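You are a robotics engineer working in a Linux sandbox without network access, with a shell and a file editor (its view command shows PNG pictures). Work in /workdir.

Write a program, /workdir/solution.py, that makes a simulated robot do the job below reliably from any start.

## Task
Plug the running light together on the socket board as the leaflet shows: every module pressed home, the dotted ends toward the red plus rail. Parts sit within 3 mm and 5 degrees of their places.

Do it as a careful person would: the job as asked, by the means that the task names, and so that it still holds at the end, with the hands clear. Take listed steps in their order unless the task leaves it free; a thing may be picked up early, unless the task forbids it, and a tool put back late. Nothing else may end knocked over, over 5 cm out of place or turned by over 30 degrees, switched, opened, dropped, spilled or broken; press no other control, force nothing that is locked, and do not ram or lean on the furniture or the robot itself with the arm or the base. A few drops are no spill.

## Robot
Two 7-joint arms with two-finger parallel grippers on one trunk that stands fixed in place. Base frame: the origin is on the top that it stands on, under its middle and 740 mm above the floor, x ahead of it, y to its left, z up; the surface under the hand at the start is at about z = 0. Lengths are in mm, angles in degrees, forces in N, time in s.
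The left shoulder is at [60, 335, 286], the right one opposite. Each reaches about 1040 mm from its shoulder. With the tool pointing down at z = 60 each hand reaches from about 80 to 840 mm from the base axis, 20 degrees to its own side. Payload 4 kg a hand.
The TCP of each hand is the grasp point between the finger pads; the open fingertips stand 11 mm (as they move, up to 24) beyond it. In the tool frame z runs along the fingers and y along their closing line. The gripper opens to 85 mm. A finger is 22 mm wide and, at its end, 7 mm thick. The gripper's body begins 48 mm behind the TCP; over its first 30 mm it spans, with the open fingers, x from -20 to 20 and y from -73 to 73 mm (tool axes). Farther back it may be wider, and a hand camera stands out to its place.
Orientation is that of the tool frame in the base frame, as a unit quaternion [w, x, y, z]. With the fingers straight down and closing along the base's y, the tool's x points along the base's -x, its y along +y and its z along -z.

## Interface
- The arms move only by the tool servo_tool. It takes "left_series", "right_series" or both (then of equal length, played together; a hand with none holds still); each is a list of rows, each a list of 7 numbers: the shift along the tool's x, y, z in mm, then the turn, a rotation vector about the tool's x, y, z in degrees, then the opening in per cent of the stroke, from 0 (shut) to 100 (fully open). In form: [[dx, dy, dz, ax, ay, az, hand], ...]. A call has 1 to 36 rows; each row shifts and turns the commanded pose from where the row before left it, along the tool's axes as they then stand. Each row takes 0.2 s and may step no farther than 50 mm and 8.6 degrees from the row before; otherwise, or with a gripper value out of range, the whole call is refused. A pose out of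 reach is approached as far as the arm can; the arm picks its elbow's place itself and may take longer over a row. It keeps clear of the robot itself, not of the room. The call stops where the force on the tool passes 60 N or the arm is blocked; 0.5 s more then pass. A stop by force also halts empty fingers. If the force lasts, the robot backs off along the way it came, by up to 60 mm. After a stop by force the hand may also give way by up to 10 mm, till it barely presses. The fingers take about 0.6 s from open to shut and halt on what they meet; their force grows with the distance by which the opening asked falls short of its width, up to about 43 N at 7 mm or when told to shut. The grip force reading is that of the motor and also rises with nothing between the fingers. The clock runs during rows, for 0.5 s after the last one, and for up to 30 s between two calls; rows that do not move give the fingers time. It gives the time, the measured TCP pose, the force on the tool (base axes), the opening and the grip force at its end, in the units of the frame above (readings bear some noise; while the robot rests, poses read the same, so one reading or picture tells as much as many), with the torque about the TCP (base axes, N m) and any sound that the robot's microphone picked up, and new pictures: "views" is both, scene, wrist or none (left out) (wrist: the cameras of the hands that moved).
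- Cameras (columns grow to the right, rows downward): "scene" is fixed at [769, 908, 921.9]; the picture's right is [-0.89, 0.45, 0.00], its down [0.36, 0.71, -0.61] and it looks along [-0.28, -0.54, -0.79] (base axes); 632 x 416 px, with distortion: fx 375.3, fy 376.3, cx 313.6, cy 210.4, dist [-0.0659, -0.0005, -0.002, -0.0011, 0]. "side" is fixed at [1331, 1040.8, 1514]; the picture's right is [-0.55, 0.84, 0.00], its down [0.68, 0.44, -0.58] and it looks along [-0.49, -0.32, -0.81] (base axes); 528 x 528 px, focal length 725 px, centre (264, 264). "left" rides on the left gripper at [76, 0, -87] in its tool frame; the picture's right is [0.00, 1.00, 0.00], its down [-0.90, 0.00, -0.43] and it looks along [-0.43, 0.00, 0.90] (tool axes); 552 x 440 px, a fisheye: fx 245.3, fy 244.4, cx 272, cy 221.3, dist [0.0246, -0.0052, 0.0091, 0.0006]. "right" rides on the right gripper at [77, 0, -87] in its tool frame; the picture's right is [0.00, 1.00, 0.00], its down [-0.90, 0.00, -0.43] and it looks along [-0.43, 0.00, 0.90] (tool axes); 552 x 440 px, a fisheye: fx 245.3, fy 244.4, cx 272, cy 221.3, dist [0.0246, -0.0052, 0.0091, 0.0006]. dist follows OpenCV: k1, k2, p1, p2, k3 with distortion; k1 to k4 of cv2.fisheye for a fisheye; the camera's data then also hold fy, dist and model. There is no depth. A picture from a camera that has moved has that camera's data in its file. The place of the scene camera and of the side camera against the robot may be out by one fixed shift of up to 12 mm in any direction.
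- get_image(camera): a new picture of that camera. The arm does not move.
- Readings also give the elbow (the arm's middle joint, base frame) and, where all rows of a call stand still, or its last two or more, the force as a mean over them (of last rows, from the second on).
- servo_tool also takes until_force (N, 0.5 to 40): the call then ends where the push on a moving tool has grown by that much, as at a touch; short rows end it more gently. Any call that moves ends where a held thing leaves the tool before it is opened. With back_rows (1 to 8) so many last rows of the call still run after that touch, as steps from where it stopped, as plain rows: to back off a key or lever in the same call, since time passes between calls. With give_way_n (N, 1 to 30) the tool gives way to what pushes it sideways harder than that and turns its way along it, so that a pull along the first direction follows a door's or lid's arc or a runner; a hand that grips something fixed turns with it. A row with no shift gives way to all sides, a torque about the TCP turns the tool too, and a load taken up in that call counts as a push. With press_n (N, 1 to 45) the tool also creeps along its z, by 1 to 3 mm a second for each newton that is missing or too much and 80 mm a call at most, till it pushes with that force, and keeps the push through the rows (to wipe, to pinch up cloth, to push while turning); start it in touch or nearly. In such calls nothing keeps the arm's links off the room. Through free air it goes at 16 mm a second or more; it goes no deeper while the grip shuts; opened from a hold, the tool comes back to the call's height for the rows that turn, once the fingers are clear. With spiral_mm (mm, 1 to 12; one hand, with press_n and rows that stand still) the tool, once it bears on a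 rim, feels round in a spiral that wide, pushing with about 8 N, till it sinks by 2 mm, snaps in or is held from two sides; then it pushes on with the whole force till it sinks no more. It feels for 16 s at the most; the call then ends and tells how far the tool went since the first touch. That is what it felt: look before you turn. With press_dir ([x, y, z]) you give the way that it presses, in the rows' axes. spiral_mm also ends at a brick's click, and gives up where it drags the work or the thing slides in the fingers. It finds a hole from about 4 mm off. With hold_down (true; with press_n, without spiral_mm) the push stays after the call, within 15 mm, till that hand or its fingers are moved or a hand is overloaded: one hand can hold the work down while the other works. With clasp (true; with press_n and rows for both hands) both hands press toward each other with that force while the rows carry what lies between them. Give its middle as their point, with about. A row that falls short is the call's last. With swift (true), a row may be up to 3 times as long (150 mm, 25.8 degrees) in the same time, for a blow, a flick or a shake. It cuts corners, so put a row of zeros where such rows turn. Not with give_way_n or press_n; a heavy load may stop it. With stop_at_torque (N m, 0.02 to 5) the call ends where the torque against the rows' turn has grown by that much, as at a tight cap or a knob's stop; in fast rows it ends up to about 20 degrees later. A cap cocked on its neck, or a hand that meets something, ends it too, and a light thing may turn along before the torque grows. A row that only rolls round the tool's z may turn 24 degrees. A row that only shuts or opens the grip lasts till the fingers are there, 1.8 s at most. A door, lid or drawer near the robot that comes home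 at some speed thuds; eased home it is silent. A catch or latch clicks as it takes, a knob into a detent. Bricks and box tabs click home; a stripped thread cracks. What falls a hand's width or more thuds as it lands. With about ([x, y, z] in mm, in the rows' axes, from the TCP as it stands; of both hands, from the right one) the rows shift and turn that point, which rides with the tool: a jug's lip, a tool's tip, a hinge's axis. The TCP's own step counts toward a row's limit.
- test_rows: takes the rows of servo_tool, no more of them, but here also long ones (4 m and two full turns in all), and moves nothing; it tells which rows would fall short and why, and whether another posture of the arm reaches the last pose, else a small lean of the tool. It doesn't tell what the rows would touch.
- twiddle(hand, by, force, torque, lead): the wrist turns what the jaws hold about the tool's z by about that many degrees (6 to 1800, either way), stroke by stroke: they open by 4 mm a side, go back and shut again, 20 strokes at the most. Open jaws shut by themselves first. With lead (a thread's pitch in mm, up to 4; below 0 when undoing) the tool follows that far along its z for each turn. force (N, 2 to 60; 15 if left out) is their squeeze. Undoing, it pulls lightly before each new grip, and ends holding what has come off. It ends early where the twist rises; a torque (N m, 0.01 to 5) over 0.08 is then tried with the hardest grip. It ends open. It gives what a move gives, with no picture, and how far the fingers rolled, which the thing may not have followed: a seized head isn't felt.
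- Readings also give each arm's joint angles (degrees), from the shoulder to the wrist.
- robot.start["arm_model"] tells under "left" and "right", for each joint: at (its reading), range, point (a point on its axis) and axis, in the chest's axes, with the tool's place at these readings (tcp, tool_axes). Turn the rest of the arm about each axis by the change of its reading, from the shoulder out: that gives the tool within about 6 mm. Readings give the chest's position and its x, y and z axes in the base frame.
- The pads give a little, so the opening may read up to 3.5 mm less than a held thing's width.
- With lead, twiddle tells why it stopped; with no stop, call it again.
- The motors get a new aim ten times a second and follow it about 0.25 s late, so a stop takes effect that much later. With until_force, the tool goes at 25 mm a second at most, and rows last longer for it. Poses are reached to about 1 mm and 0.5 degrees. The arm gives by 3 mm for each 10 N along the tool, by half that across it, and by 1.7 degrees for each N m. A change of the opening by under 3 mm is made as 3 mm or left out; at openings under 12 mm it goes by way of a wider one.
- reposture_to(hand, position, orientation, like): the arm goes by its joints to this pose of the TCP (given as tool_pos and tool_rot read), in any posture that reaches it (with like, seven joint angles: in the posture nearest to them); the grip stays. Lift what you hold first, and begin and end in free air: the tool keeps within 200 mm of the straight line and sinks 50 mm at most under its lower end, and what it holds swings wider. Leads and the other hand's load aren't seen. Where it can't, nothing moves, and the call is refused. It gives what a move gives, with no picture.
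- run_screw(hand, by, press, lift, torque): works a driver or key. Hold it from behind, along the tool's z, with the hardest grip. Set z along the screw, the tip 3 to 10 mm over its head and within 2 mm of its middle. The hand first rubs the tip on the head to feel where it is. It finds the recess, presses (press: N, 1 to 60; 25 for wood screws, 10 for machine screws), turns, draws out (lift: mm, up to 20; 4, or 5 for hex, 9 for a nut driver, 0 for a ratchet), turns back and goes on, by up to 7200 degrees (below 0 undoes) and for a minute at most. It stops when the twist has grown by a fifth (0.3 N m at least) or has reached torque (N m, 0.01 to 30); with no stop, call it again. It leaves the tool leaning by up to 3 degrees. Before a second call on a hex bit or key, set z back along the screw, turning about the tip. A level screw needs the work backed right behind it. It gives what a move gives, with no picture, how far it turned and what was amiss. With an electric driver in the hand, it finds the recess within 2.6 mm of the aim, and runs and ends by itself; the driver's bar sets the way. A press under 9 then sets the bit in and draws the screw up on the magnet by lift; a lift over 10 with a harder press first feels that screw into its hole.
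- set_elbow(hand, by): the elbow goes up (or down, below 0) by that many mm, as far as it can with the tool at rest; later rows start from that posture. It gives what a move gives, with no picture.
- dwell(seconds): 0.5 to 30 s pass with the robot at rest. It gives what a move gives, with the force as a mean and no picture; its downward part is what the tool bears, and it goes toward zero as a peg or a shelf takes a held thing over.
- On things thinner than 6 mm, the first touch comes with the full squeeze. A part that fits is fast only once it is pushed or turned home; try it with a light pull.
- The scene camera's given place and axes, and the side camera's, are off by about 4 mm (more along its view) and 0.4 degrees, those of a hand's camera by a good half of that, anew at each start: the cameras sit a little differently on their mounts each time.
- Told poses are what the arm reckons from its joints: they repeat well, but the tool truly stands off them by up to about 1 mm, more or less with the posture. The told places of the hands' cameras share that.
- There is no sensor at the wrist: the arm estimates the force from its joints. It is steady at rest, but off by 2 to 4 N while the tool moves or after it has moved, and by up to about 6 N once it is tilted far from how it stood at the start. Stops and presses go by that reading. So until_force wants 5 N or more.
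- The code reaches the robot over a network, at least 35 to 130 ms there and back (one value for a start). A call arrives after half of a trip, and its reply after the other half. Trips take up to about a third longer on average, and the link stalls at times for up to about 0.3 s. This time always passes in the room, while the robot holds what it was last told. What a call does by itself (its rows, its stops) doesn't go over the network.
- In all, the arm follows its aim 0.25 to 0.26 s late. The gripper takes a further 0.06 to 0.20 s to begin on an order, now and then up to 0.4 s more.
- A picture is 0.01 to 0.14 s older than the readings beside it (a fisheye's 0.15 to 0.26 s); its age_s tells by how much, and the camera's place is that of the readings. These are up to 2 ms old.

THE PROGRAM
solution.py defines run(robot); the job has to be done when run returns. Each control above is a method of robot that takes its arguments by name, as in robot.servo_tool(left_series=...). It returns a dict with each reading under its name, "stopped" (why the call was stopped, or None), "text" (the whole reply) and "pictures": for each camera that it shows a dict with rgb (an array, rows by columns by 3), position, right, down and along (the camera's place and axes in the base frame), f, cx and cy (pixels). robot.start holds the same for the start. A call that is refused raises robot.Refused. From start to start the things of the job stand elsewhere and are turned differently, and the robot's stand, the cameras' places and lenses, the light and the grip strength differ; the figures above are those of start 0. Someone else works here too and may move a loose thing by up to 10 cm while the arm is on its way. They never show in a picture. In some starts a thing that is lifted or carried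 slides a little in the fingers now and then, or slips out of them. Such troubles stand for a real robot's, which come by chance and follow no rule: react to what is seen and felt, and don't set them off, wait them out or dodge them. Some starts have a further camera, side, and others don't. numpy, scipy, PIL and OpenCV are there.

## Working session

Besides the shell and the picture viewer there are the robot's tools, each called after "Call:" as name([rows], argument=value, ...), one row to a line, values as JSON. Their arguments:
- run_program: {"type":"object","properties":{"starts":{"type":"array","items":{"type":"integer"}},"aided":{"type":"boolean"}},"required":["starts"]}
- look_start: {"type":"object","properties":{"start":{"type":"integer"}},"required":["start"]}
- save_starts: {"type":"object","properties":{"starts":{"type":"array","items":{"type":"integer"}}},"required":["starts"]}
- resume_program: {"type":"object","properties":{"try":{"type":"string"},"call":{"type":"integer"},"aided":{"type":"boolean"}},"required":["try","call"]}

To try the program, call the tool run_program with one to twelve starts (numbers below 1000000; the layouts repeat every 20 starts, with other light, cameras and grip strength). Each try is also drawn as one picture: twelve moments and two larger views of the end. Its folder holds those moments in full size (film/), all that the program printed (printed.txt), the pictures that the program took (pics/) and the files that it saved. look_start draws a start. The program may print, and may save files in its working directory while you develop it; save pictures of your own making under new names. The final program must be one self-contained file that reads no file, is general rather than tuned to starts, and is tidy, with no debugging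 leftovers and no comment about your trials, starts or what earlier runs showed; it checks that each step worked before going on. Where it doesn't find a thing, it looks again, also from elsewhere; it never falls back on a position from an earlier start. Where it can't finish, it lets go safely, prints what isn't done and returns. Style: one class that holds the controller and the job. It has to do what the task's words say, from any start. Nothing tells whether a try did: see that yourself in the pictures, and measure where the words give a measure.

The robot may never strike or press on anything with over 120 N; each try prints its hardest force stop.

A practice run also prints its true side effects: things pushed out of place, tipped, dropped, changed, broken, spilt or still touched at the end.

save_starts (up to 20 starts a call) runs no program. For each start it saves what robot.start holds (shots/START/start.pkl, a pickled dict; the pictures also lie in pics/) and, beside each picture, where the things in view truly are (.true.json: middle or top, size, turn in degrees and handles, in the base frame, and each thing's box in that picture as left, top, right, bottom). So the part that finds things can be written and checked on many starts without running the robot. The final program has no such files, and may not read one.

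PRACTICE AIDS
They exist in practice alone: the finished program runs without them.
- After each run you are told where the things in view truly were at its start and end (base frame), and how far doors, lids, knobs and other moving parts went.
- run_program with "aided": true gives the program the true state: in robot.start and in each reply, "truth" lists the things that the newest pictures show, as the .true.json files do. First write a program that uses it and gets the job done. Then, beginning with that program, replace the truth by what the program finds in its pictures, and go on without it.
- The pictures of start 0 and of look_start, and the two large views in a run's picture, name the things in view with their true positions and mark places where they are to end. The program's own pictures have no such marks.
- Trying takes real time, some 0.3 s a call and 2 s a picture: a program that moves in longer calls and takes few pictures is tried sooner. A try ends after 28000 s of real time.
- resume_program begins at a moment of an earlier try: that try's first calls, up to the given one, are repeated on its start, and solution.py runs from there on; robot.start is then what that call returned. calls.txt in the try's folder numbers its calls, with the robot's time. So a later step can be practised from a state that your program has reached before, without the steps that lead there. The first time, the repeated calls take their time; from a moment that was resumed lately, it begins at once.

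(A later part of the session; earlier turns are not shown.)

```bash
cd /workdir; sed -n 318,510p src/job.py
```

```text
    def push(self, goal, force, step=5.0):
        """Creeps to the goal. Tells whether the force grew by that much on the way."""
        start = self.tool()
        count = int(max(norm((goal - start)[:3, 3]) / step, norm(turn_of(inv(start) @ goal)) / 4)) + 1
        return self.servo(self.straight(start, goal, np.linspace(0, 1, count + 1)[1:]), rest=1, until_force=force)

    def set_fingers(self, opening):
        self.opening = opening
        self.servo([self.tool()], rest=1)

    def look_from(self, position, heading, lean=0.0):
        """A view from this tool pose, or from the nearest that is safe and neither too near nor too far for the arm."""
        self.opening = STROKE
        outward = (position - self.shoulder()) * [1, 1, 0]
        position = position + unit(outward) * max(0.0, 280 - norm(outward))
        self.travel(self.within_reach(self.above(pointing_down(position, heading, lean))))
        return self.look()

    def withdraw(self):
        """Takes the empty hand to free air before the board, and turns the wrist back if it has gone over."""
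        self.opening = STROKE
        self.travel(pointing_down((-60, -200, 280), -90))
        if self.wrist_is_over():
            self.reply = self.robot.reposture_to(hand=self.hand, position=self.read('tool_pos').tolist(),
                                                 orientation=self.read('tool_rot').tolist(), like=self.posture.tolist())
            self.note('unwind', self.read('joint angles'), self.reply['stopped'])

    # ------------------------------------------------------------ the board

    def find_board(self):
        """Finds the board, its plus rail and the hand that is nearer to it."""
        views = [make_view(picture) for picture in self.robot.start['pictures'].values()]
        for lookout in ((450, 400), (450, -400), (600, 150), (300, 600), (300, -600), None):
            plane = frame((450, 0, BOARD[2]))
            guesses = [guess for view in views for guess in match_board(view, plane, 750, 3, range(0, 180, 3))]
            for _, guess in sorted(guesses, key=lambda guess: -guess[0])[:2]:
                if self.confirm_board(guess):
                    return
            if lookout:
                self.board, self.hand = np.eye(4), 'left' if lookout[1] > 0 else 'right'
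                views = [self.look_from((*lookout, 330), 180)]
        raise RuntimeError('the socket board was not found')

    def confirm_board(self, guess):
        self.board, self.hand = np.eye(4), 'left' if guess[1, 3] > 0 else 'right'
        pose = min((guess @ pointing_down((0, 0, 290), heading) for heading in (90, -90)),
                   key=lambda pose: norm(turn_of(inv(self.tool()) @ pose)))
        self.travel(self.within_reach(pose))
        view = self.look()
        for score, board in match_board(view, guess, 210, 1.5, np.arange(-6, 6.1, 0.5))[:1]:
            if score > 0.5:
                rails = [rectify(view, board @ frame((0, y, 0)), 130, 4, 1).mean((0, 1)) for y in (83.5, -83.5)]
                redder = (rails[0] - rails[1]) @ [1, 0, -1] > 0
                self.board = board @ frame(turn=(0, 0, 0 if redder else 180))
                return True
        return False

    def calibrate(self):
        """Works out from the holes where the board and the hand's camera truly are; reads the places."""
        views = [self.look_from(*viewpoint) for viewpoint in (
            ((0, 20, 190), -90), ((-140, 20, 110), -90), ((0, 20, 110), -90, 25), ((0, -10, 110), -90, -25),
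            ((140, 20, 110), -90), ((30, -10, 130), 180), ((0, -40, 130), 90))]
        prior = np.array([5, 5, 3, 2, 3, 3, 3, 1, 1, 1])
        for reach in (12, 8, 4):
            sightings = [find_holes(view, reach) for view in views]
            board, mount = self.board, self.mount

            def misfit(change):
                self.board = board @ frame(change[:3], (0, 0, change[3]))
                self.mount = mount @ frame(change[4:7], change[7:])
                for view in views:
                    view.pose = inv(self.board) @ view.told @ self.mount
                return np.concatenate([(project(view, holes) - pixels).ravel()
                                       for view, (holes, pixels) in zip(views, sightings)] + [change / prior])

            misfit(least_squares(misfit, np.zeros(10), loss='soft_l1', f_scale=0.5).x)
        if sum(len(holes) > 25 for holes, _ in sightings) < 5:
            raise RuntimeError("the board's holes were not found")
        self.read_places(views[0])

    def read_places(self, view):
        """Each place is outlined in the colour of the module that belongs there."""
        self.white = np.median(rectify(view, np.eye(4), 150, 90, 2), (0, 1))
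        wanted = [kind for kind in KINDS for _ in range(kind.count)]
        unlike = []
        for place in PLACES:
            across = rectify(view, frame(place), 15, 12, 0.25).mean(0)
            ground = across[np.abs(np.abs(np.linspace(-15, 15, len(across))) - 6) < 1].mean(0)
            sides = across[8:28], across[-28:-8]
            tint = 1 - np.mean([side[side.sum(1).argmin()] for side in sides], 0) / ground
            unlike.append([colour_gap(tint, 0.7 * (1 - kind.colour)) - norm(tint) for kind in wanted])
        self.places = [SimpleNamespace(kind=wanted[k], pose=frame(PLACES[i] + [0, 0, BODY[2]]))
                       for i, k in zip(*linear_sum_assignment(unlike))]

    # ------------------------------------------------------------ finding the modules

    def missing(self):
        return [kind for kind in KINDS if sum(module.kind is kind for module in self.modules) < kind.count]

    def loose(self, kind):
        return [module for module in self.modules if module.kind is kind and not module.place]

    def free_places(self, kind):
        return [place for place in self.places
                if place.kind is kind and all(module.place is not place for module in self.modules)]

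    def forget(self, module):
        """The module isn't where it was thought; it will be looked for round there."""
        self.lost_at = module.pose[:3, 3]
        self.modules = [other for other in self.modules if other is not module]

    def survey(self):
        """Finds the modules in their racks, which stand at the board's ends, and from them the racks' slots."""
        self.modules, self.racks, top = [], [], RACK_TOP + BODY[2]
        for x, y in ((-250, 0), (250, 0), (-230, -30), (230, -30)):
            if not self.missing():
                break
            views = [self.look_from((x + aside, y + 45, top + 120), -90) for aside in (0, -40 * np.sign(x))]
            for kind, pose in find_upright(views, frame((x, y, top)), 125, self.white):
                known = any(norm((module.pose - pose)[:2, 3]) < 15 for module in self.modules)
                if kind in self.missing() and not known and abs(pose[0, 3]) > BOARD[0] / 2:
                    self.modules.append(SimpleNamespace(kind=kind, pose=pose, doubt=0.5, in_holes=True, place=None))
        xs, ys = (lines_through([module.pose[axis, 3] for module in self.modules]) for axis in (0, 1))
        self.slots = [frame((x, y, top)) for x in xs for y in ys]
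        for columns in ([x for x in xs if x < 0], [x for x in xs if x > 0]):
            if columns:
                reach = np.abs(ys).max() + 24
                self.racks.append(corners((min(columns) - 16, -reach, TABLE), (max(columns) + 16, reach, RACK_TOP)))

    def look_round(self, kind, spot):
        """Looks at a spot from above and from four sides for a stray module. Gives the best as (score, pose)."""
        spot = np.array([*np.clip(spot[:2], -330, 330), 0])
        views = [self.look_from(np.clip(spot + offset, -340, 340), heading, lean) for offset, heading, lean in (
            ((0, 40, 110), -90, 0), ((125, 35, 80), -90, 0), ((-125, 35, 80), -90, 0),
            ((0, -30, 85), -90, -20), ((0, 30, 85), 90, -20))]
        bare = self.relief(surroundings=False)
        self.leaflet = find_leaflet(views, bare, self.white) or self.leaflet
        table = colour_table(kind.colour, self.white, ground_colours(views, spot, bare))
        known = [carry(module.pose, block) for module in self.modules for block in module_blocks(module.kind)[::2]]
        return find_stray(table, kind, views, spot, self.relief(), known)

    def search(self, kind):
        """Looks for a module where it was lost, then all over the work place."""
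        everywhere = [np.array([x, y, 0]) for x in (-230, 0, 230) for y in (-280, -140, 0, 130)]
        for spot in [self.lost_at] + sorted(everywhere, key=lambda spot: norm(spot - self.lost_at)):
            for _ in range(3):
                score, pose = self.look_round(kind, spot)
                self.note('stray', kind.name, spot, score, pose is not None and (middle_of(pose), pose[2, :3]))
                if score < 0.4:
                    break
                off = norm((middle_of(pose) - spot)[:2])
                if off < 45 and score > 0.6:
                    self.modules.append(SimpleNamespace(kind=kind, pose=pose, doubt=1.5, in_holes=False, place=None))
                    return
                if off < 10:
                    break
                spot = middle_of(pose)
        self.given_up.append(kind.name)
        raise RuntimeError(f'a {kind.name} was not found')

    # ------------------------------------------------------------ planning

    def plan(self, module, goals, steepest=60):
        """The best way to take the module to one of the goals (pose, cost), as (grasp, goal pose), or None."""
        relief = self.relief(module)
        ways = grasps(DOME * (module.kind.symbol == 'lamp'))
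        poses = np.array([grasp.pose for grasp in ways])
        picks = module.pose @ poses
        costs = np.array([grasp.cost for grasp in ways]) + tilt_of(picks) / 30 + 0.2 * picks[:, 1, 0]
        for failed in self.failed_grasps:
            costs += 4 * (norm(picks[:, :3, :3] - failed[:3, :3], axis=(1, 2)) + norm((picks - failed)[:, :3, 3], axis=1) / 40 < 0.8)

        def usable(tools, tilt):
            return (tilt_of(tools) < tilt) & (np.abs(tools[:, 2, 1]) < 0.6) & (self.spare_reach(tools) > 0)

        def fits(tool, opening):
            return (has_room(relief, tool, opening) and abs(self.wrist_roll(tool)[0]) < 168
                    and self.spare_reach(raised(tool, 105 - tool[2, 3])) > 0)

        @functools.lru_cache(None)
        def can_pick(k):
            return fits(picks[k], ways[k].opening) and has_room(relief, way_in(picks[k]), ways[k].opening)

        options = []
        for g, (goal, cost) in enumerate(goals):
            if over(relief, carry(goal, body_faces()[0])).min() > -2:
                tools = goal @ poses
                # The camera should be on the upper side, where it sees the module's top, and away from the leaflet.
                total = (costs + cost + tilt_of(tools) / np.where(tools[:, 2, 0] < 0, 8, 20) + 0.5 * tools[:, 1, 0]
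                         + norm((goal - module.pose)[:3, 3]) / 1000 - 3 * is_in(module.pose, goal))
                options += [(total[k], k, g) for k in np.flatnonzero(usable(picks, 60) & usable(tools, steepest))]
        refused = []
        for _, k, g in sorted(options):
```

```bash
cd /workdir; sed -n 1,320p src/vision.py
```

```text
"""Plugs the running light together on the socket board, in the leaflet's order.

Lengths are in mm and angles in degrees; poses are 4 x 4 matrices.
A module's frame lies in the middle of its top face, z up and y toward its dot.
The board's frame lies in the middle of its top, z up and y toward the plus rail.
"""
import functools
import itertools
from types import SimpleNamespace

import cv2
import numpy as np
from numpy.linalg import inv, norm
from scipy.optimize import least_squares, linear_sum_assignment
from scipy.spatial.transform import Rotation

# ---------------------------------------------------------------- the kit

BODY = np.array([19.0, 35.0, 30.0])
PIN = 15.0
DOME = 10.0
BOARD = np.array([316.0, 196.0, 25.0])
TABLE = -BOARD[2]
RACK_TOP = TABLE + 20.0
PLACES = np.array([[45.0 * i, 54.0 * j, 0.0] for j in (1, 0, -1) for i in range(-3, 4)])
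HOLES = np.array([p + [0, y, 0] for p in PLACES for y in (-9.5, 0, 9.5) if y or p[1] < 0])

# The printed symbols, as strokes: (width, points); one of width 0 is filled.
RESISTANCE = [(1.25, [(-3.55, -8.05), (3.55, -8.05), (3.55, 8.05), (-3.55, 8.05), (-3.55, -8.05)])]
SYMBOLS = {
    'resistor': RESISTANCE + [(1.25, [(0, 8.05), (0, 13.8)]), (1.25, [(0, -8.05), (0, -13.8)])],
    'fuse': RESISTANCE + [(1.25, [(0, -13.8), (0, 13.8)])],
    'link': [(2.1, [(0, -12.2), (0, 12.2)])],
    'capacitor': [(7.6, [(0, 11.8), (0, 11.8)]), (1.25, [(0, 5.8), (0, -2.1)]),
                  (1.9, [(-5.4, -2.1), (5.4, -2.1)]), (1.9, [(-5.4, -6.1), (5.4, -6.1)]),
                  (1.25, [(0, -6.1), (0, -14.1)])],
    'lamp': [(6.9, [(0, 12), (0, 12)]), (1.2, [(-4, -12.7), (4, -12.7)]),
             (0, [(-3.9, -6.9), (3.9, -6.9), (0, -12.6)])],
    'transistor': [(7.6, [(0, 11.9), (0, 11.9)]), (1.9, [(-2, 0.9), (-2, -9.2)]),
                   (1.25, [(-6.7, -4.2), (-2, -4.2)]), (1.25, [(-2, -2), (4.1, 1.9), (4.1, 5.8)]),
                   (1.25, [(-2, -6.4), (4.1, -10.2), (4.1, -14)]), (2.6, [(2, -8.7), (2, -8.7)])],
}
DOTTED = ('capacitor', 'lamp', 'transistor')


def part(name, count, symbol, colour, white_ink):
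    return SimpleNamespace(name=name, count=count, symbol=symbol, colour=np.array(colour), ink=1 if white_ink else -1)


# The leaflet's steps in their order; colours are fractions of the board's white.
KINDS = [
    part('orange resistor', 3, 'resistor', (0.94, 0.48, 0.16), False),
    part('brown resistor', 3, 'resistor', (0.48, 0.31, 0.21), True),
    part('capacitor', 3, 'capacitor', (0.26, 0.42, 0.77), True),
    part('green lamp', 1, 'lamp', (0.22, 0.62, 0.30), False),
    part('yellow lamp', 1, 'lamp', (0.89, 0.74, 0.12), False),
    part('red lamp', 1, 'lamp', (0.81, 0.24, 0.23), False),
    part('link', 3, 'link', (0.57, 0.58, 0.62), False),
    part('transistor', 3, 'transistor', (0.19, 0.19, 0.19), True),
    part('fuse', 1, 'fuse', (0.36, 0.24, 0.47), True),
]

# ---------------------------------------------------------------- geometry


def frame(shift=(0, 0, 0), turn=(0, 0, 0)):
    """The pose (or poses) with this shift and this rotation vector."""
    shift, turn = np.broadcast_arrays(np.asarray(shift, float), np.asarray(turn, float))
    pose = np.zeros(shift.shape[:-1] + (4, 4))
    rotation = Rotation.from_rotvec(np.radians(turn.reshape(-1, 3)))
    pose[..., :3, :3] = rotation.as_matrix().reshape(shift.shape + (3,))
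    pose[..., :3, 3] = shift
    pose[..., 3, 3] = 1
    return pose


def turn_of(pose):
    return Rotation.from_matrix(pose[..., :3, :3]).as_rotvec(degrees=True)


def carry(pose, points):
    """Points of a pose's own frame, in the outer frame."""
    return np.asarray(points, float) @ np.swapaxes(pose[..., :3, :3], -1, -2) + pose[..., None, :3, 3]


def raised(pose, height):
    return frame((0, 0, height)) @ pose


def unit(vectors):
    return vectors / (norm(vectors, axis=-1, keepdims=True) + 1e-9)


MIDDLE = frame((0, 0, -BODY[2] / 2))


def middle_of(pose):
    return (pose @ MIDDLE)[..., :3, 3]


def varied(pose, shift=(0, 0, 0), turn=(0, 0, 0)):
    """A module's pose, shifted along its own axes and turned about its body's middle."""
    return pose @ MIDDLE @ frame(shift, turn) @ inv(MIDDLE)


def grid(half_x, half_y, step):
    """Points on the plane z = 0, as rows (y) by columns (x), with one in the very middle."""
    xs, ys = (np.arange(-int(half / step), int(half / step) + 1) * step for half in (half_x, half_y))
    x, y = np.meshgrid(xs, ys)
    return np.stack([x, y, 0 * x], -1)


# A relief holds the height of all that stands on the table, a cell to the millimetre.
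RELIEF_HALF = np.array([520, 420])


def over(relief, points):
    """How far the points stand over the relief."""
    cells = np.clip(np.round(points[..., :2]).astype(int) + RELIEF_HALF, 0, 2 * RELIEF_HALF)
    return points[..., 2] - relief[cells[..., 1], cells[..., 0]]


# ---------------------------------------------------------------- pictures


def make_view(picture):
    """A picture with its lens, its camera's pose and its edges."""
    told = frame(picture['position'])
    axes = np.array([picture['right'], picture['down'], picture['along']], float).T
    told[:3, :3] = Rotation.from_matrix(axes).as_matrix()
    rgb = np.asarray(picture['rgb'], np.float32)
    soft = cv2.GaussianBlur(rgb, (0, 0), 0.6)
    slope = np.dstack([cv2.Sobel(soft, -1, 1, 0), cv2.Sobel(soft, -1, 0, 1)]) / 8
    strongest = cv2.dilate(norm(slope, axis=2), np.ones((5, 5), np.uint8))
    return SimpleNamespace(
        rgb=rgb, tones=np.log(rgb + 15), edges=slope / (cv2.blur(strongest, (3, 3))[..., None] + 4),
        seen=np.ones_like(strongest), told=told, pose=told,
        focal=np.array([picture['f'], picture.get('fy', picture['f'])]),
        centre=np.array([picture['cx'], picture['cy']]),
        fisheye=picture.get('model') == 'fisheye', dist=list(picture.get('dist', [])) + [0.0] * 5)


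def project(view, points):
    q = (points - view.pose[:3, 3]) @ view.pose[:3, :3]
    d = view.dist
    if view.fisheye:
        radius = np.hypot(q[..., :1], q[..., 1:2]) + 1e-9
        angle = np.arctan2(radius, q[..., 2:])
        a2 = angle * angle
        xy = q[..., :2] * (angle * (1 + a2 * (d[0] + a2 * (d[1] + a2 * (d[2] + a2 * d[3])))) / radius)
    else:
        xy = np.clip(q[..., :2] / np.maximum(q[..., 2:], 1.0), -1.5, 1.5)
        r2 = np.sum(xy * xy, -1, keepdims=True)
        xy = xy * (1 + r2 * (d[0] + r2 * (d[1] + r2 * d[4])) + 2 * (xy @ [d[3], d[2]])[..., None]) + r2 * [d[3], d[2]]
    return xy * view.focal + view.centre


def pick_pixels(image, pixels):
    """The image's values at an array (rows by columns by 2) of pixel positions."""
    return cv2.remap(image, pixels.astype(np.float32), None, cv2.INTER_LINEAR)


def rectify(view, plane, half_x, half_y, step):
    """What the view shows of a plane, as if seen square on."""
    return pick_pixels(view.rgb, project(view, carry(plane, grid(half_x, half_y, step))))


def draw(strokes, half_x, half_y, step):
    """Strokes as an image of the share that is inked, laid out like grid()."""
    rows, columns = grid(half_x, half_y, step).shape[:2]
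    fine = int(np.ceil(step / 0.1))
    image = np.zeros((rows * fine, columns * fine), np.uint8)
    for width, points in strokes:
        pixels = np.array(points) * fine / step + (np.array(image.shape[::-1]) - 1) / 2
        outline = [np.round(pixels * 16).astype(np.int32)]
        if width:
            cv2.polylines(image, outline, False, 255, round(width * fine / step) - 1, cv2.LINE_AA, 4)
        else:
            cv2.fillPoly(image, outline, 255, cv2.LINE_AA, 4)
    return cv2.resize(image.astype(np.float32) / 255, (columns, rows), interpolation=cv2.INTER_AREA)


def sweep(image, templates, yaws):
    """Correlates templates of one size with the image, at each pixel and yaw.

    Returns each template's best score at each pixel and the yaw that gave it.
    """
    rows, columns = templates[0].shape
    size = int(np.hypot(rows, columns)) | 1
    image = image - image.mean()
    best = np.full((len(templates),) + image.shape, -1.0, np.float32)
    best_yaw = np.zeros_like(best)
    for yaw in yaws:
        turn = cv2.getRotationMatrix2D((columns // 2, rows // 2), -float(yaw), 1)
        turn[:, 2] += size // 2 - np.array([columns // 2, rows // 2])
        window = cv2.warpAffine(np.ones_like(templates[0]), turn, (size, size))
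        power = cv2.filter2D(image * image, -1, window) - cv2.filter2D(image, -1, window) ** 2 / window.sum()
        strength = np.sqrt(np.maximum(power, 0) + 0.003 * window.sum())
        for k, template in enumerate(templates):
            turned = cv2.warpAffine(template - template.mean(), turn, (size, size))
            score = cv2.filter2D(image, -1, turned / norm(turned)) / strength
            best_yaw[k][score > best[k]] = yaw
            best[k] = np.maximum(best[k], score)
    return best, best_yaw


def peaks(score, least, apart):
    """(row, column) of the score's peaks, the highest first."""
    highest = cv2.dilate(score, np.ones((2 * apart + 1,) * 2, np.uint8))
    return sorted(map(tuple, np.argwhere((score >= highest) & (score > least))), key=lambda at: -score[at])


# ---------------------------------------------------------------- the board in pictures


def board_print(step):
    """The board and its surroundings in light and dark, the same from both ends."""
    half = BOARD[:2] / 2
    strokes = [(3, [(-135, y), (135, y)]) for y in (-83.5, 83.5)]
    for x, y, _ in PLACES:
        strokes.append((1.6, [(x + a * 10.6, y + b * 18.6) for a, b in ((1, 1), (1, -1), (-1, -1), (-1, 1), (1, 1))]))
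        strokes += [(5, [(x, y + d), (x, y + d)]) for d in (-9.5, 9.5)]
    top = np.all(np.abs(grid(*(half + 9), step)[..., :2]) < half, -1)
    return cv2.GaussianBlur(top * (1 - draw(strokes, *(half + 9), step)), (0, 0), 0.7)


def match_board(view, around, half, step, yaws):
    """The likeliest poses of the board in the plane of the pose around, as (score, pose)."""
    def detail(image):
        return image - cv2.GaussianBlur(image, (0, 0), 15 / step)

    image = np.log(rectify(view, around, half, half, step).mean(2) + 60)
    (score,), (yaw,) = sweep(detail(image), [detail(board_print(step))], yaws)
    spots = grid(half, half, step)
    return [(score[at], around @ frame(spots[at], (0, 0, yaw[at]))) for at in peaks(score, 0.2, int(60 / step))[:2]]


def find_holes(view, reach):
    """The board's holes that the view shows, and their pixels; they may be off by reach."""
    step = 0.4
    spots = grid(BOARD[0] / 2 + 10, BOARD[1] / 2 + 10, step)
    image = pick_pixels(view.rgb, project(view, spots)).mean(2)
    disc = np.clip((norm(grid(4.2, 4.2, step), axis=-1) - 2.0) / 1.2, 0, 1).astype(np.float32)
    (score,), _ = sweep(image / image.max(), [disc], [0])
    cells = np.round((HOLES - spots[0, 0])[:, 1::-1] / step).astype(int)

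    def window(image, cell, radius):
        return image[cell[0] - radius:cell[0] + radius + 1, cell[1] - radius:cell[1] + radius + 1]

    wide, near = int(reach / step), int(3 / step)
    soft = cv2.GaussianBlur(np.maximum(score, 0) ** 3, (0, 0), 1.5 / step)
    together = sum(window(soft, cell, wide) for cell in cells)
    cells += np.array(np.unravel_index(together.argmax(), together.shape)) - wide
    holes, seen_at = [], []
    for hole, cell in zip(HOLES, cells):
        patch = window(score, cell, near)
        at = np.array(np.unravel_index(patch.argmax(), patch.shape))
        if patch.max() > 0.72 and 0 < at.min() and at.max() < 2 * near:
            top = window(patch, at, 1)
            nudge = [(line[0] - line[2]) / (2 * (line[0] - 2 * line[1] + line[2])) for line in (top[1], top[:, 1])]
            holes.append(hole)
            seen_at.append(spots[tuple(cell + at - near)] + np.append(nudge, 0) * step)
    return np.reshape(holes, (-1, 3)), project(view, np.reshape(seen_at, (-1, 3)))


def board_offset(view):
    """How far aside the board lies by the holes that this view shows near by."""
    def misfit(shift):
        return np.r_[(project(view, holes[near] + shift) - pixels[near]).ravel(), shift * [0.3, 0.3, 0.6]]

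    holes, pixels = find_holes(view, 4)
    near = norm(holes - view.tool[:3, 3] * [1, 1, 0], axis=1) < 130
    if near.sum() < 2:
        return np.zeros(3)
    return least_squares(misfit, np.zeros(3), loss='soft_l1', f_scale=0.3).x * [1, 1, 0]


def colour_gap(colour, wanted):
    """How unlike two colours are; mere brightness, which shade and glare change, counts less."""
    gap = colour - wanted
    level = gap.mean(-1, keepdims=True)
    return norm(gap - 0.75 * level, axis=-1)


# ---------------------------------------------------------------- modules in pictures


@functools.lru_cache(None)
def symbol_samples(symbol):
    """Points on a module's top face and how much ink each has."""
    ink = cv2.GaussianBlur(draw(SYMBOLS[symbol], 8, 16, 0.2), (0, 0), 1.8)
    return grid(8, 16, 0.2)[::4, ::4].reshape(-1, 3), ink[::4, ::4].ravel()


def without_shading(points):
    """A basis of the smooth changes of light over these points of a face."""
    x, y = points[:, 0] / 8, points[:, 1] / 16
    return np.linalg.qr(np.stack([x ** i * y ** j for i in range(3) for j in range(5 - i)], 1))[0]


@functools.lru_cache(None)
def body_edges():
    """Points on the body's edges, the edges' directions and the normals of the two faces at each."""
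    samples = []
    half, axes = BODY / 2 - 0.3, np.eye(3)
    for along, first, second in ((0, 1, 2), (1, 2, 0), (2, 0, 1)):
        for a, b in itertools.product((-1, 1), repeat=2):
            for t in np.linspace(2 - half[along], half[along] - 2, 10):
                point = half * (a * axes[first] + b * axes[second]) + t * axes[along] - [0, 0, BODY[2] / 2]
                samples.append([point, axes[along], a * axes[first], b * axes[second]])
    return np.swapaxes(samples, 0, 1)


def outline_fit(views, poses):
    """How well the body's edges at each of the poses lie on edges in the views."""
    points, *directions = body_edges()
    points = carry(poses, points)
    along, first, second = (direction @ poses[:, :3, :3].swapaxes(1, 2) for direction in directions)
    total = weight = 0
    for view in views:
```

```bash
cd /workdir; sed -n 321,620p src/vision.py; cat src/footer.py; cat src/run_final.py
```

```text
        facing = np.sum([first, second] * unit(view.pose[:3, 3] - points), -1)
        front, back = facing.max(0), facing.min(0)
        # An edge counts by its length in the picture; one between two shown faces counts half at most.
        shown = (front > 0) * np.where(back > 0, np.minimum(5 * back, 0.5), 1) * np.hypot(front, back)
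        pixels = project(view, points)
        tangent = unit(project(view, points + along) - pixels)
        slope = pick_pixels(view.edges, pixels)
        across = norm(slope[..., :3] * tangent[..., 1:] - slope[..., 3:] * tangent[..., :1], axis=-1)
        total += np.sum(shown * across, 1)
        weight += np.sum(shown * (0.3 + 0.7 * pick_pixels(view.seen, pixels)), 1)
    return total / weight


def shown_top(kind, view, pose):
    """Those samples of a module's symbol that the view shows well, or None."""
    eye = carry(inv(pose), view.pose[None, :3, 3])[0]
    top, ink = symbol_samples(kind.symbol)
    shown = pick_pixels(view.seen, project(view, carry(pose, top[None])))[0] > 0.5
    if kind.symbol == 'lamp':
        for height in (0, 3, 6):
            shown &= norm(np.cross([0, 0, height] - top, unit(eye - top)), axis=1) > 6.5
    if eye[2] < 0.3 * norm(eye) or shown.mean() < 0.3 or ink[shown].std() < 0.15:
        return None
    return top[shown], ink[shown]


def symbol_fit(kind, views, poses):
    """How well the kind's symbol at each of the poses matches those views that show the top."""
    scores = []
    for view in views:
        shown = shown_top(kind, view, poses[0])
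        if shown:
            top, ink = shown
            smooth = without_shading(top)
            tones = pick_pixels(view.tones, project(view, carry(poses, top))).swapaxes(1, 2)
            tones = tones - tones @ smooth @ smooth.T
            shared = (tones @ unit(ink - smooth @ (ink @ smooth)))[..., None]
            # Glare can turn the ink from dark to light, so any mix of the colours may show the symbol.
            mix = np.linalg.solve(tones @ tones.swapaxes(1, 2) + 0.6 * np.eye(3), shared)
            scores.append(np.sqrt(np.sum(mix * shared, (1, 2))))
    return np.mean(scores, 0) if scores else np.zeros(len(poses))


def climb(rate, guess, spread, rounds, tries, pull=0.002):
    """The best rated module pose near the guess, as (score, pose).

    spread tells how far it may lie off: along and about the module's own axes.
    """
    random = np.random.default_rng(0)
    mean, cover, best = np.zeros(6), np.eye(6), np.zeros(6)
    for _ in range(rounds):
        steps = np.vstack([best, mean, random.multivariate_normal(mean, cover, tries)])
        poses = varied(guess, *np.hsplit(steps * spread, 2))
        scores = rate(poses)
        order = np.argsort(pull * np.sum(steps ** 2, 1) - scores)
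        elite = steps[order[:tries // 8]]
        cover = 0.2 * cover + 0.8 * (elite - mean).T @ (elite - mean) / len(elite)
        mean, best = elite.mean(0), elite[0]
    return scores[order[0]], poses[order[0]]


def fit_module(kind, views, guess, spread, rounds=12, tries=160):
    """The pose near the guess that explains the views best, and how well its edges and its symbol fit."""
    score, pose = climb(lambda poses: outline_fit(views, poses) + symbol_fit(kind, views, poses),
                        guess, spread, rounds, tries, pull=0.008)
    edges = outline_fit(views, pose[None])[0]
    return SimpleNamespace(pose=pose, score=score, edges=edges, symbol=score - edges)


def body_colour(kind, view, pose):
    top, ink = symbol_samples(kind.symbol)
    return np.median(pick_pixels(view.rgb, project(view, carry(pose, top[None, ink < 0.02])))[0], 0)


def find_upright(views, plane, half, white):
    """The modules whose tops the first view shows in this plane and all views bear out, as (kind, pose)."""
    step = 0.8
    spots = grid(half, half, step)
    image = np.log(pick_pixels(views[0].rgb, project(views[0], carry(plane, spots))).mean(2) + 12)
    prints = sorted({(kind.symbol, kind.ink) for kind in KINDS})
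    templates = [ink * cv2.GaussianBlur(draw(SYMBOLS[symbol], 8, 16, step), (0, 0), 0.7) for symbol, ink in prints]
    score, yaw = sweep(image, templates, range(0, 360, 9))
    found = []
    for at in peaks(score.max(0), 0.5, int(12 / step)):
        options = []
        for kind in KINDS:
            k = prints.index((kind.symbol, kind.ink))
            pose = plane @ frame(spots[at], (0, 0, yaw[k][at]))
            gap = colour_gap(body_colour(kind, views[0], pose) / white, kind.colour)
            if gap < 0.25:
                options.append((score[k][at] - 2 * gap, kind, pose))
        if options:
            _, kind, pose = max(options, key=lambda option: option[0])
            fit = fit_module(kind, views, pose, (1, 1, 0, 0, 0, 3), rounds=6, tries=80)
            if fit.symbol > 0.6 and fit.edges > 0.35:
                found.append((kind, fit.pose))
    return found


# ---------------------------------------------------------------- a module that may lie any way


def in_sight(view, points, relief):
    """Which points a view from the open hand shows, behind neither its fingers nor the relief."""
    eye, pixels = view.pose[:3, 3], project(view, points)
    sight = unit(points - eye)
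    seen = np.all((pixels > 2) & (pixels < np.array(view.seen.shape[::-1]) - 3), -1) & (sight @ view.pose[:3, 2] > 0.45)
    start, way = carry(inv(view.tool), [eye])[0], sight @ view.tool[:3, :3]
    _, y, z = np.moveaxis(start + way * start[0] / np.maximum(-way[..., :1], 1e-3), -1, 0)
    seen &= (z > 22) | ((np.abs(y) < 35) & (z > -38))
    for distance in range(16, 110, 4):
        seen &= over(relief, points - distance * sight) > 0
    return seen


def ground_colours(views, around, relief):
    """The colours of the board, the racks and the mats round a spot, as far as the views show them."""
    colours = []
    for aside, level in ((0, 0), (0, RACK_TOP), (0, TABLE), (-300, TABLE), (300, TABLE)):
        points = grid(200, 150, 5) + [around[0] + aside, around[1], level]
        flat = np.abs(over(relief, points)) < 1
        samples = np.vstack([pick_pixels(view.rgb, project(view, points))[flat & in_sight(view, points, relief)]
                             for view in views])
        if len(samples) > 100:
            colours.append(np.median(samples, 0))
    return colours


def colour_table(colour, white, grounds):
    """For each colour of a pixel: how likely it is this colour in shade or glare (1) or something else (-1)."""
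    tones = np.log((np.moveaxis(np.indices((64,) * 3), 0, -1) * 4 + 1.5) / white + 0.12)

    def unlikeness(colour, shade_cost, sheens):
        least = np.inf
        for light, (sheen, cost) in itertools.product(1.2 * 0.88 ** np.arange(10), sheens):
            gap = tones - np.log(((light * colour) ** 2.2 + sheen) ** (1 / 2.2) + 0.12)
            gap -= 0.4 * gap.mean(-1, keepdims=True)
            least = np.minimum(least, np.sum(gap ** 2, -1) + shade_cost * np.log(light) ** 2 + cost)
        return least

    glares = [(glare, 0.1 * glare) for glare in (0, 0.02, 0.05, 0.1, 0.16, 0.24)]
    mirrored = [(share * (ground / white) ** 2.2, 0.004) for ground in grounds for share in (0.03, 0.07)]
    other = np.min([unlikeness(ground / white, 0.03, glares[:3]) for ground in [white, *grounds]], 0)
    return np.tanh((np.minimum(other, 0.045) - unlikeness(colour, 0.004, glares + mirrored)) / 0.015).astype(np.float32)


def colour_match(view, table, known):
    """The view by that table; where known blocks show, the colour proves nothing."""
    match = table[tuple(np.moveaxis(cv2.GaussianBlur(view.rgb, (0, 0), 0.7).astype(int) // 4, -1, 0))]
    match = cv2.morphologyEx(cv2.morphologyEx(match, cv2.MORPH_OPEN, np.ones((3, 3))), cv2.MORPH_CLOSE, np.ones((5, 5)))
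    limit = np.ones_like(match)
    for block in known:
        cv2.fillConvexPoly(limit, cv2.convexHull(np.round(project(view, block)).astype(np.int32)), 0)
    return np.minimum(match, cv2.erode(limit, np.ones((3, 3))))


def likely_spots(views, around, relief):
    """Points just over the relief that show the colour from all sides, the likeliest first."""
    points = grid(240, 240, 5) + np.array([[[[*around[:2], z]]] for z in np.arange(TABLE + 10, 60, 5)])
    near, far = (over(cv2.dilate(relief, np.ones((size, size))), points) for size in (9, 45))
    free = (near > 6) & (far < 33)
    total = count = 0
    for view in views:
        seen = free.copy()
        seen[free] = in_sight(view, points[free], relief)
        blurred = cv2.GaussianBlur(view.match, (0, 0), 8)
        total += seen * np.array([pick_pixels(blurred, project(view, layer)) for layer in points])
        count += seen
    score = np.where(count > 1, total / (count + 1), -1).astype(np.float32)
    return [points[score.argmax(0)[at]][at] for at in peaks(score.max(0), -0.1, 3)]


def close_up(view, spot, relief):
    """A small view of a spot from the same eye, in which all that is hidden is left blank."""
    eye = view.pose[:3, 3]
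    along = unit(spot - eye)
    right = unit(np.cross(view.pose[:3, 1], along))
    down = np.cross(along, right)
    points = spot + grid(48, 48, norm(spot - eye) / view.focal[0]) @ [right, down, along]
    pixels = project(view, points)
    near = make_view(dict(rgb=pick_pixels(view.rgb, pixels), position=eye, right=right, down=down, along=along,
                          f=view.focal[0], cx=len(points) // 2, cy=len(points) // 2))
    near.seen = in_sight(view, points, relief).astype(np.float32)
    near.edges *= near.seen[..., None]
    near.match = cv2.GaussianBlur(near.seen * pick_pixels(view.match, pixels), (0, 0), 2)
    return near


@functools.lru_cache(None)
def body_faces():
    """Points on the body's faces, and their normals, as long as the area (in 1000 mm2) that each stands for."""
    samples = []
    for axis, side in itertools.product(range(3), (-1, 1)):
        normal = side * np.eye(3)[axis] * BODY.prod() / BODY[axis] / 25000
        for shares in itertools.product(np.linspace(-0.4, 0.4, 5), repeat=2):
            samples.append([np.insert(shares, axis, side / 2) * BODY + MIDDLE[:3, 3], normal])
    return np.swapaxes(samples, 0, 1)


def colour_fit(views, poses):
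    """How much of the right colour the body covers in the views at each of the poses."""
    points, normals = body_faces()
    points, normals = carry(poses, points), normals @ poses[:, :3, :3].swapaxes(1, 2)
    total = 0
    for view in views:
        shown = np.maximum(np.sum(normals * unit(view.pose[:3, 3] - points), -1), 0)
        total += np.sum(shown * pick_pixels(view.match, project(view, points)), 1)
    return total / len(views)


def pin_fit(views, pose):
    """How well the views show the two sides of the pins of a module at this pose."""
    points = np.array([(0, y, -BODY[2] - z) for y in (-9.5, 9.5) for z in range(2, 13)])
    total, weight = 0, 5
    for view in views:
        sight = unit(carry(inv(pose), view.pose[None, :3, 3]) - points)
        passing = points + np.arange(1, 50, 1.5)[:, None, None] * sight
        hidden = np.any(np.all(np.abs(passing - MIDDLE[:3, 3]) < BODY / 2 + 0.5, -1), 0)
        aside = np.cross(sight, [0, 0, 1])
        pixels = project(view, carry(pose, [points + 1.8 * unit(aside), points - 1.8 * unit(aside)]))
        normal, slope = unit(pixels[0] - pixels[1]), pick_pixels(view.edges, pixels)
        shown = ~hidden * pick_pixels(view.seen, pixels).min(0) * norm(aside, axis=1)
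        total += shown @ norm(slope[..., :3] * normal[:, :1] + slope[..., 3:] * normal[:, 1:], axis=-1).min(0)
        weight += shown.sum()
    return total / weight


def fit_body(views, spot, relief):
    """The body's pose near a spot, whichever way it lies, as (score, pose)."""
    def sunk(poses):
        return np.maximum(-1 - over(relief, carry(poses, body_faces()[0])).min(1), 0)

    def rough(poses):
        return colour_fit(views, poses) - 0.01 * sunk(poses)

    def fine(poses):
        return 0.5 * colour_fit(views, poses) + outline_fit(views, poses) - 0.02 * sunk(poses)

    _, pose = climb(rough, frame(spot) @ inv(MIDDLE), (5, 5, 5, 30, 30, 30), 5, 100)
    level = frame(middle_of(pose), [(0, 0, yaw) for yaw in range(0, 180, 10)]) @ inv(MIDDLE)
    groups = [varied(level, turn=turn) for turn in ((0, 0, 0), (90, 0, 0), (0, 90, 0))]
    groups += [varied(pose, turn=Rotation.random(200, seed).as_rotvec(degrees=True)) for seed in range(3)]
    fits = sorted((climb(fine, group[rough(group).argmax()], (2.5, 2.5, 2.5, 6, 6, 6), 6, 64) for group in groups),
                  key=lambda fit: -fit[0])
    starts = [fits[1][1], *varied(fits[0][1], turn=[(0, 0, 0), (90, 0, 0), (0, 90, 0)])]
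    score, pose = max((climb(fine, start, (1.5, 1.5, 1.5, 4, 4, 4), 9, 80) for start in starts), key=lambda fit: fit[0])
    # The right colour without clear edges is no module.
    return min(score, 1.45 * outline_fit(views, pose[None])[0]), pose


def right_way_round(kind, views, pose):
    """Of the four poses with the same body, the one that the pins, the symbol and a lamp's dome speak for."""
    def evidence(pose):
        symbol = max(climb(functools.partial(symbol_fit, kind, [view]), pose, (0.7, 0.7, 0.7, 1, 1, 1), 3, 32)[0]
                     for view in views)
        dome = np.mean([pick_pixels(view.match, project(view, carry(pose, [[(0, 0, 6)]]))) for view in views])
        return pin_fit(views, pose) + 0.5 * symbol ** 3 + 0.3 * dome * (kind.symbol == 'lamp')

    return max(varied(pose, turn=[(0, 0, 0), (0, 0, 180), (0, 180, 0), (180, 0, 0)]), key=evidence)


def find_stray(table, kind, views, around, relief, known):
    """The likeliest pose of a module with this colour table that isn't among the known blocks, as (score, pose)."""
    for view in views:
        view.match = colour_match(view, table, known)
    best = 0, None
    for spot in likely_spots(views, around, relief)[:4]:
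        near = [close_up(view, spot, relief) for view in views]
        near = [view for view in near if view.seen.mean() > 0.15]
        if len(near) > 1:
            score, pose = fit_body(near, spot, relief)
            if score > best[0]:
                best = score, right_way_round(kind, near, pose)
    return best


def find_leaflet(views, relief, white):
    """The line of the leaflet's foot, where white begins behind the board, from x = low to high; or None."""
    points = grid(400, 100, 2) + [0, 200, TABLE]
    paper = shown = 0
    for view in views:
        colours = pick_pixels(view.rgb, project(view, points)) / white
        seen = in_sight(view, points, relief)
        paper += seen * (np.ptp(colours, axis=-1) < 0.2 * colours.mean(-1))
        shown += seen
    paper, shown = (paper / np.maximum(shown, 1)).astype(np.float32), (shown > 0).astype(np.float32)
    xs, sides = points[0, :, 0], np.array([-10, -6, -2, 2, 6, 10])[:, None]

    def along(line):
        y, slope = line
        cells = (np.dstack(np.broadcast_arrays(xs, y + slope * xs + sides)) - points[0, 0, :2]) / 2
        seen, across = pick_pixels(shown, cells).min(0), pick_pixels(paper, cells)
        return seen * (across[3:].mean(0) - across[:3].mean(0)), seen * (across.max(0) < 0.3)

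    y, slope = max(itertools.product(range(104, 250, 2), np.arange(-0.4, 0.4, 0.02)), key=lambda line: along(line)[0].sum())
    foot, bare = (xs[np.convolve(share, np.ones(7) / 7, 'same') > 0.7] for share in along((y, slope)))
    if len(foot) < 25:
        return None
    low, high = bare[bare < foot.min()].max(initial=-400), bare[bare > foot.max()].min(initial=400)
    return SimpleNamespace(y=y - 3, slope=slope, low=low, high=high)


def run(robot):
    import pickle, time, traceback
    np.set_printoptions(suppress=True, precision=2, linewidth=250)
    job = RunningLight(robot)
    notes = open('notes.txt', 'w')
    views = []
    t0 = time.process_time()
    rng = np.random.default_rng(int(robot.start['pictures']['left']['rgb'].astype(int).sum()))

    def note(*things):
        print(f"{job.reply['time']:.0f} v{len(views) - 1}", *(f'{t:.2f}' if isinstance(t, (float, np.floating)) else t for t in things), file=notes, flush=True)
    job.note = note
    look = job.look

    def logged():
        v = look()
        views.append(dict(rgb=v.rgb.astype(np.uint8), told=v.told, pose=v.pose, focal=v.focal, centre=v.centre, dist=v.dist, tool=job.tool(),
                          held=job.held and (job.held.module.kind.name, job.held.pose), board=job.board, joints=job.read('joint angles'),
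                          modules=[(m.kind.name, m.pose) for m in job.modules], leaflet=vars(job.leaflet)))
        return v
    job.look = logged

    servo, plug = job.servo, job.plug
    state = SimpleNamespace(drop=False, quiet=False)

    def dropping(poses, rest=0, until_force=None):
        if state.drop and job.held and len(poses) > 10 and not until_force:
            state.drop = False
            n = int(rng.integers(4, len(poses) + 1))
            rows = job.rows(poses + poses[-1:] * 3)[:n + 2]
            for r in rows[n - 1:]:
                r[6] = 100 * (job.held.grasp.width + 8) / 85
            for f in range(0, len(rows), 36):
                job.reply = robot.servo_tool(left_series=rows[f:f + 36])
            note('INJECTED', job.held.module.kind.name, job.tool()[:3, 3])
            raise RuntimeError('injected')
        return servo(poses, rest, until_force)
    job.servo = dropping

    def plugging(module, grasp, goal):
        state.drop = abs(module.pose[0, 3]) > 170 and not hasattr(module, 'had') and rng.random() < DROP_RATE
        module.had = True
        return plug(module, grasp, goal)
    plugging.__name__ = 'plug'
    job.plug = plugging
    stand_up = job.stand_up

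    def standing(module, grasp, goal):
        module.had = True
        return stand_up(module, grasp, goal)
    standing.__name__ = 'stand_up'
    job.stand_up = standing
    import builtins
    real_print = builtins.print
    globals()['print'] = lambda *a, **k: real_print(*a, **k) if 'file' in k or not str(a[0]).startswith('Setback') or not DROP_RATE else None
    try:
        if DROP_RATE < 0:
            job.prepare()
            job.attempt(job.search, KINDS[int(rng.integers(9))])
            job.attempt(job.withdraw)
        else:
            job.do_job()
    except Exception:
        traceback.print_exc(); note('CRASH', traceback.format_exc())
    note('cpu', time.process_time() - t0)
    pickle.dump(dict(views=views, modules=[(m.kind.name, m.pose) for m in job.modules], board=job.board, white=job.white, racks=job.racks, slots=job.slots), open('log.pkl', 'wb'))


def run(robot):
    RunningLight(robot).do_job()
```

```bash
cd /workdir; cat dev/brief.sh; python3 dev/entries.py '015_*'; for r in 12 24 25 27; do echo == $r; grep -hE "Setback|plugged" runs/015_start$r/printed.txt; done
```

```text
# brief.sh RUN : recovery story
grep -hE "INJECTED|TROUBLE|stray|plan (stand_up|take_aside|plug None|make_room)|CRASH|Error|cpu|unwind" /workdir/runs/$1/notes.txt | grep -v "TROUBLE injected" | sed -e 's/array(//g; s/np.float64(\([0-9]*\)[0-9.e-]*)/\1/g; s/\([0-9][0-9]\)\.[0-9]*/\1/g; s/,//g; s/[()]//g; s/  */ /g; s/ resistor//; s/ lamp//' | cut -c1-${2:-120}
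12 1058 link tries 2 stood; 24 633 capacitor tries 3 pressed; 25 327 orange tries 2 stood; 27 786 red tries 2 stood; 27 1459 transistor tries 2 stood; 
tries [ 0 81  4  1] helds [ 0  0 65 13  6  1  0  0  0  1]
held 6 [-0.6 -1.6 12.  -0.7  0. ] [-0.5 -1.5 12.2 -0.5  0. ] [ 0.  -0.4 13.7  4.5  0.5] [ 0.5  0.6 15.2 12.6  1. ] [ 0.5  0.6 15.5 13.9  1. ]
pressed 1 [0.1 1.9 9.3 7.4 0. ] [0.1 1.9 9.3 7.4 0. ] [0.1 1.9 9.3 7.4 0. ] [0.1 1.9 9.3 7.4 0. ] [0.1 1.9 9.3 7.4 0. ]
snap 64 [-0.8 -0.8  7.3  1.6  0. ] [-0.3 -0.5  7.9  3.8  0. ] [0.  0.1 9.5 5.8 0. ] [ 0.4  0.7 10.2  7.9  0. ] [ 0.7  0.8 10.6  9.4  0. ]
stood 21 [-2.3 -1.8  6.7 -0.9  0. ] [-0.9 -0.7  6.9 -0.8  0. ] [-0.1  0.1  9.1  3.9  0. ] [ 1.1  0.7 10.4 10.   0. ] [ 2.4  1.4 11.4 10.6  0. ]
snap at [-0.8 -1.6 -2.3] [-0.5 -0.5 -1.3] [-0.   0.3 -0.5] [0.4 1.2 0.4] [0.7 1.7 2.1] [0.3 0.6 0.6]
== 12
The running light is plugged together.
== 24
The running light is plugged together.
== 25
The running light is plugged together.
== 27
The running light is plugged together.
```

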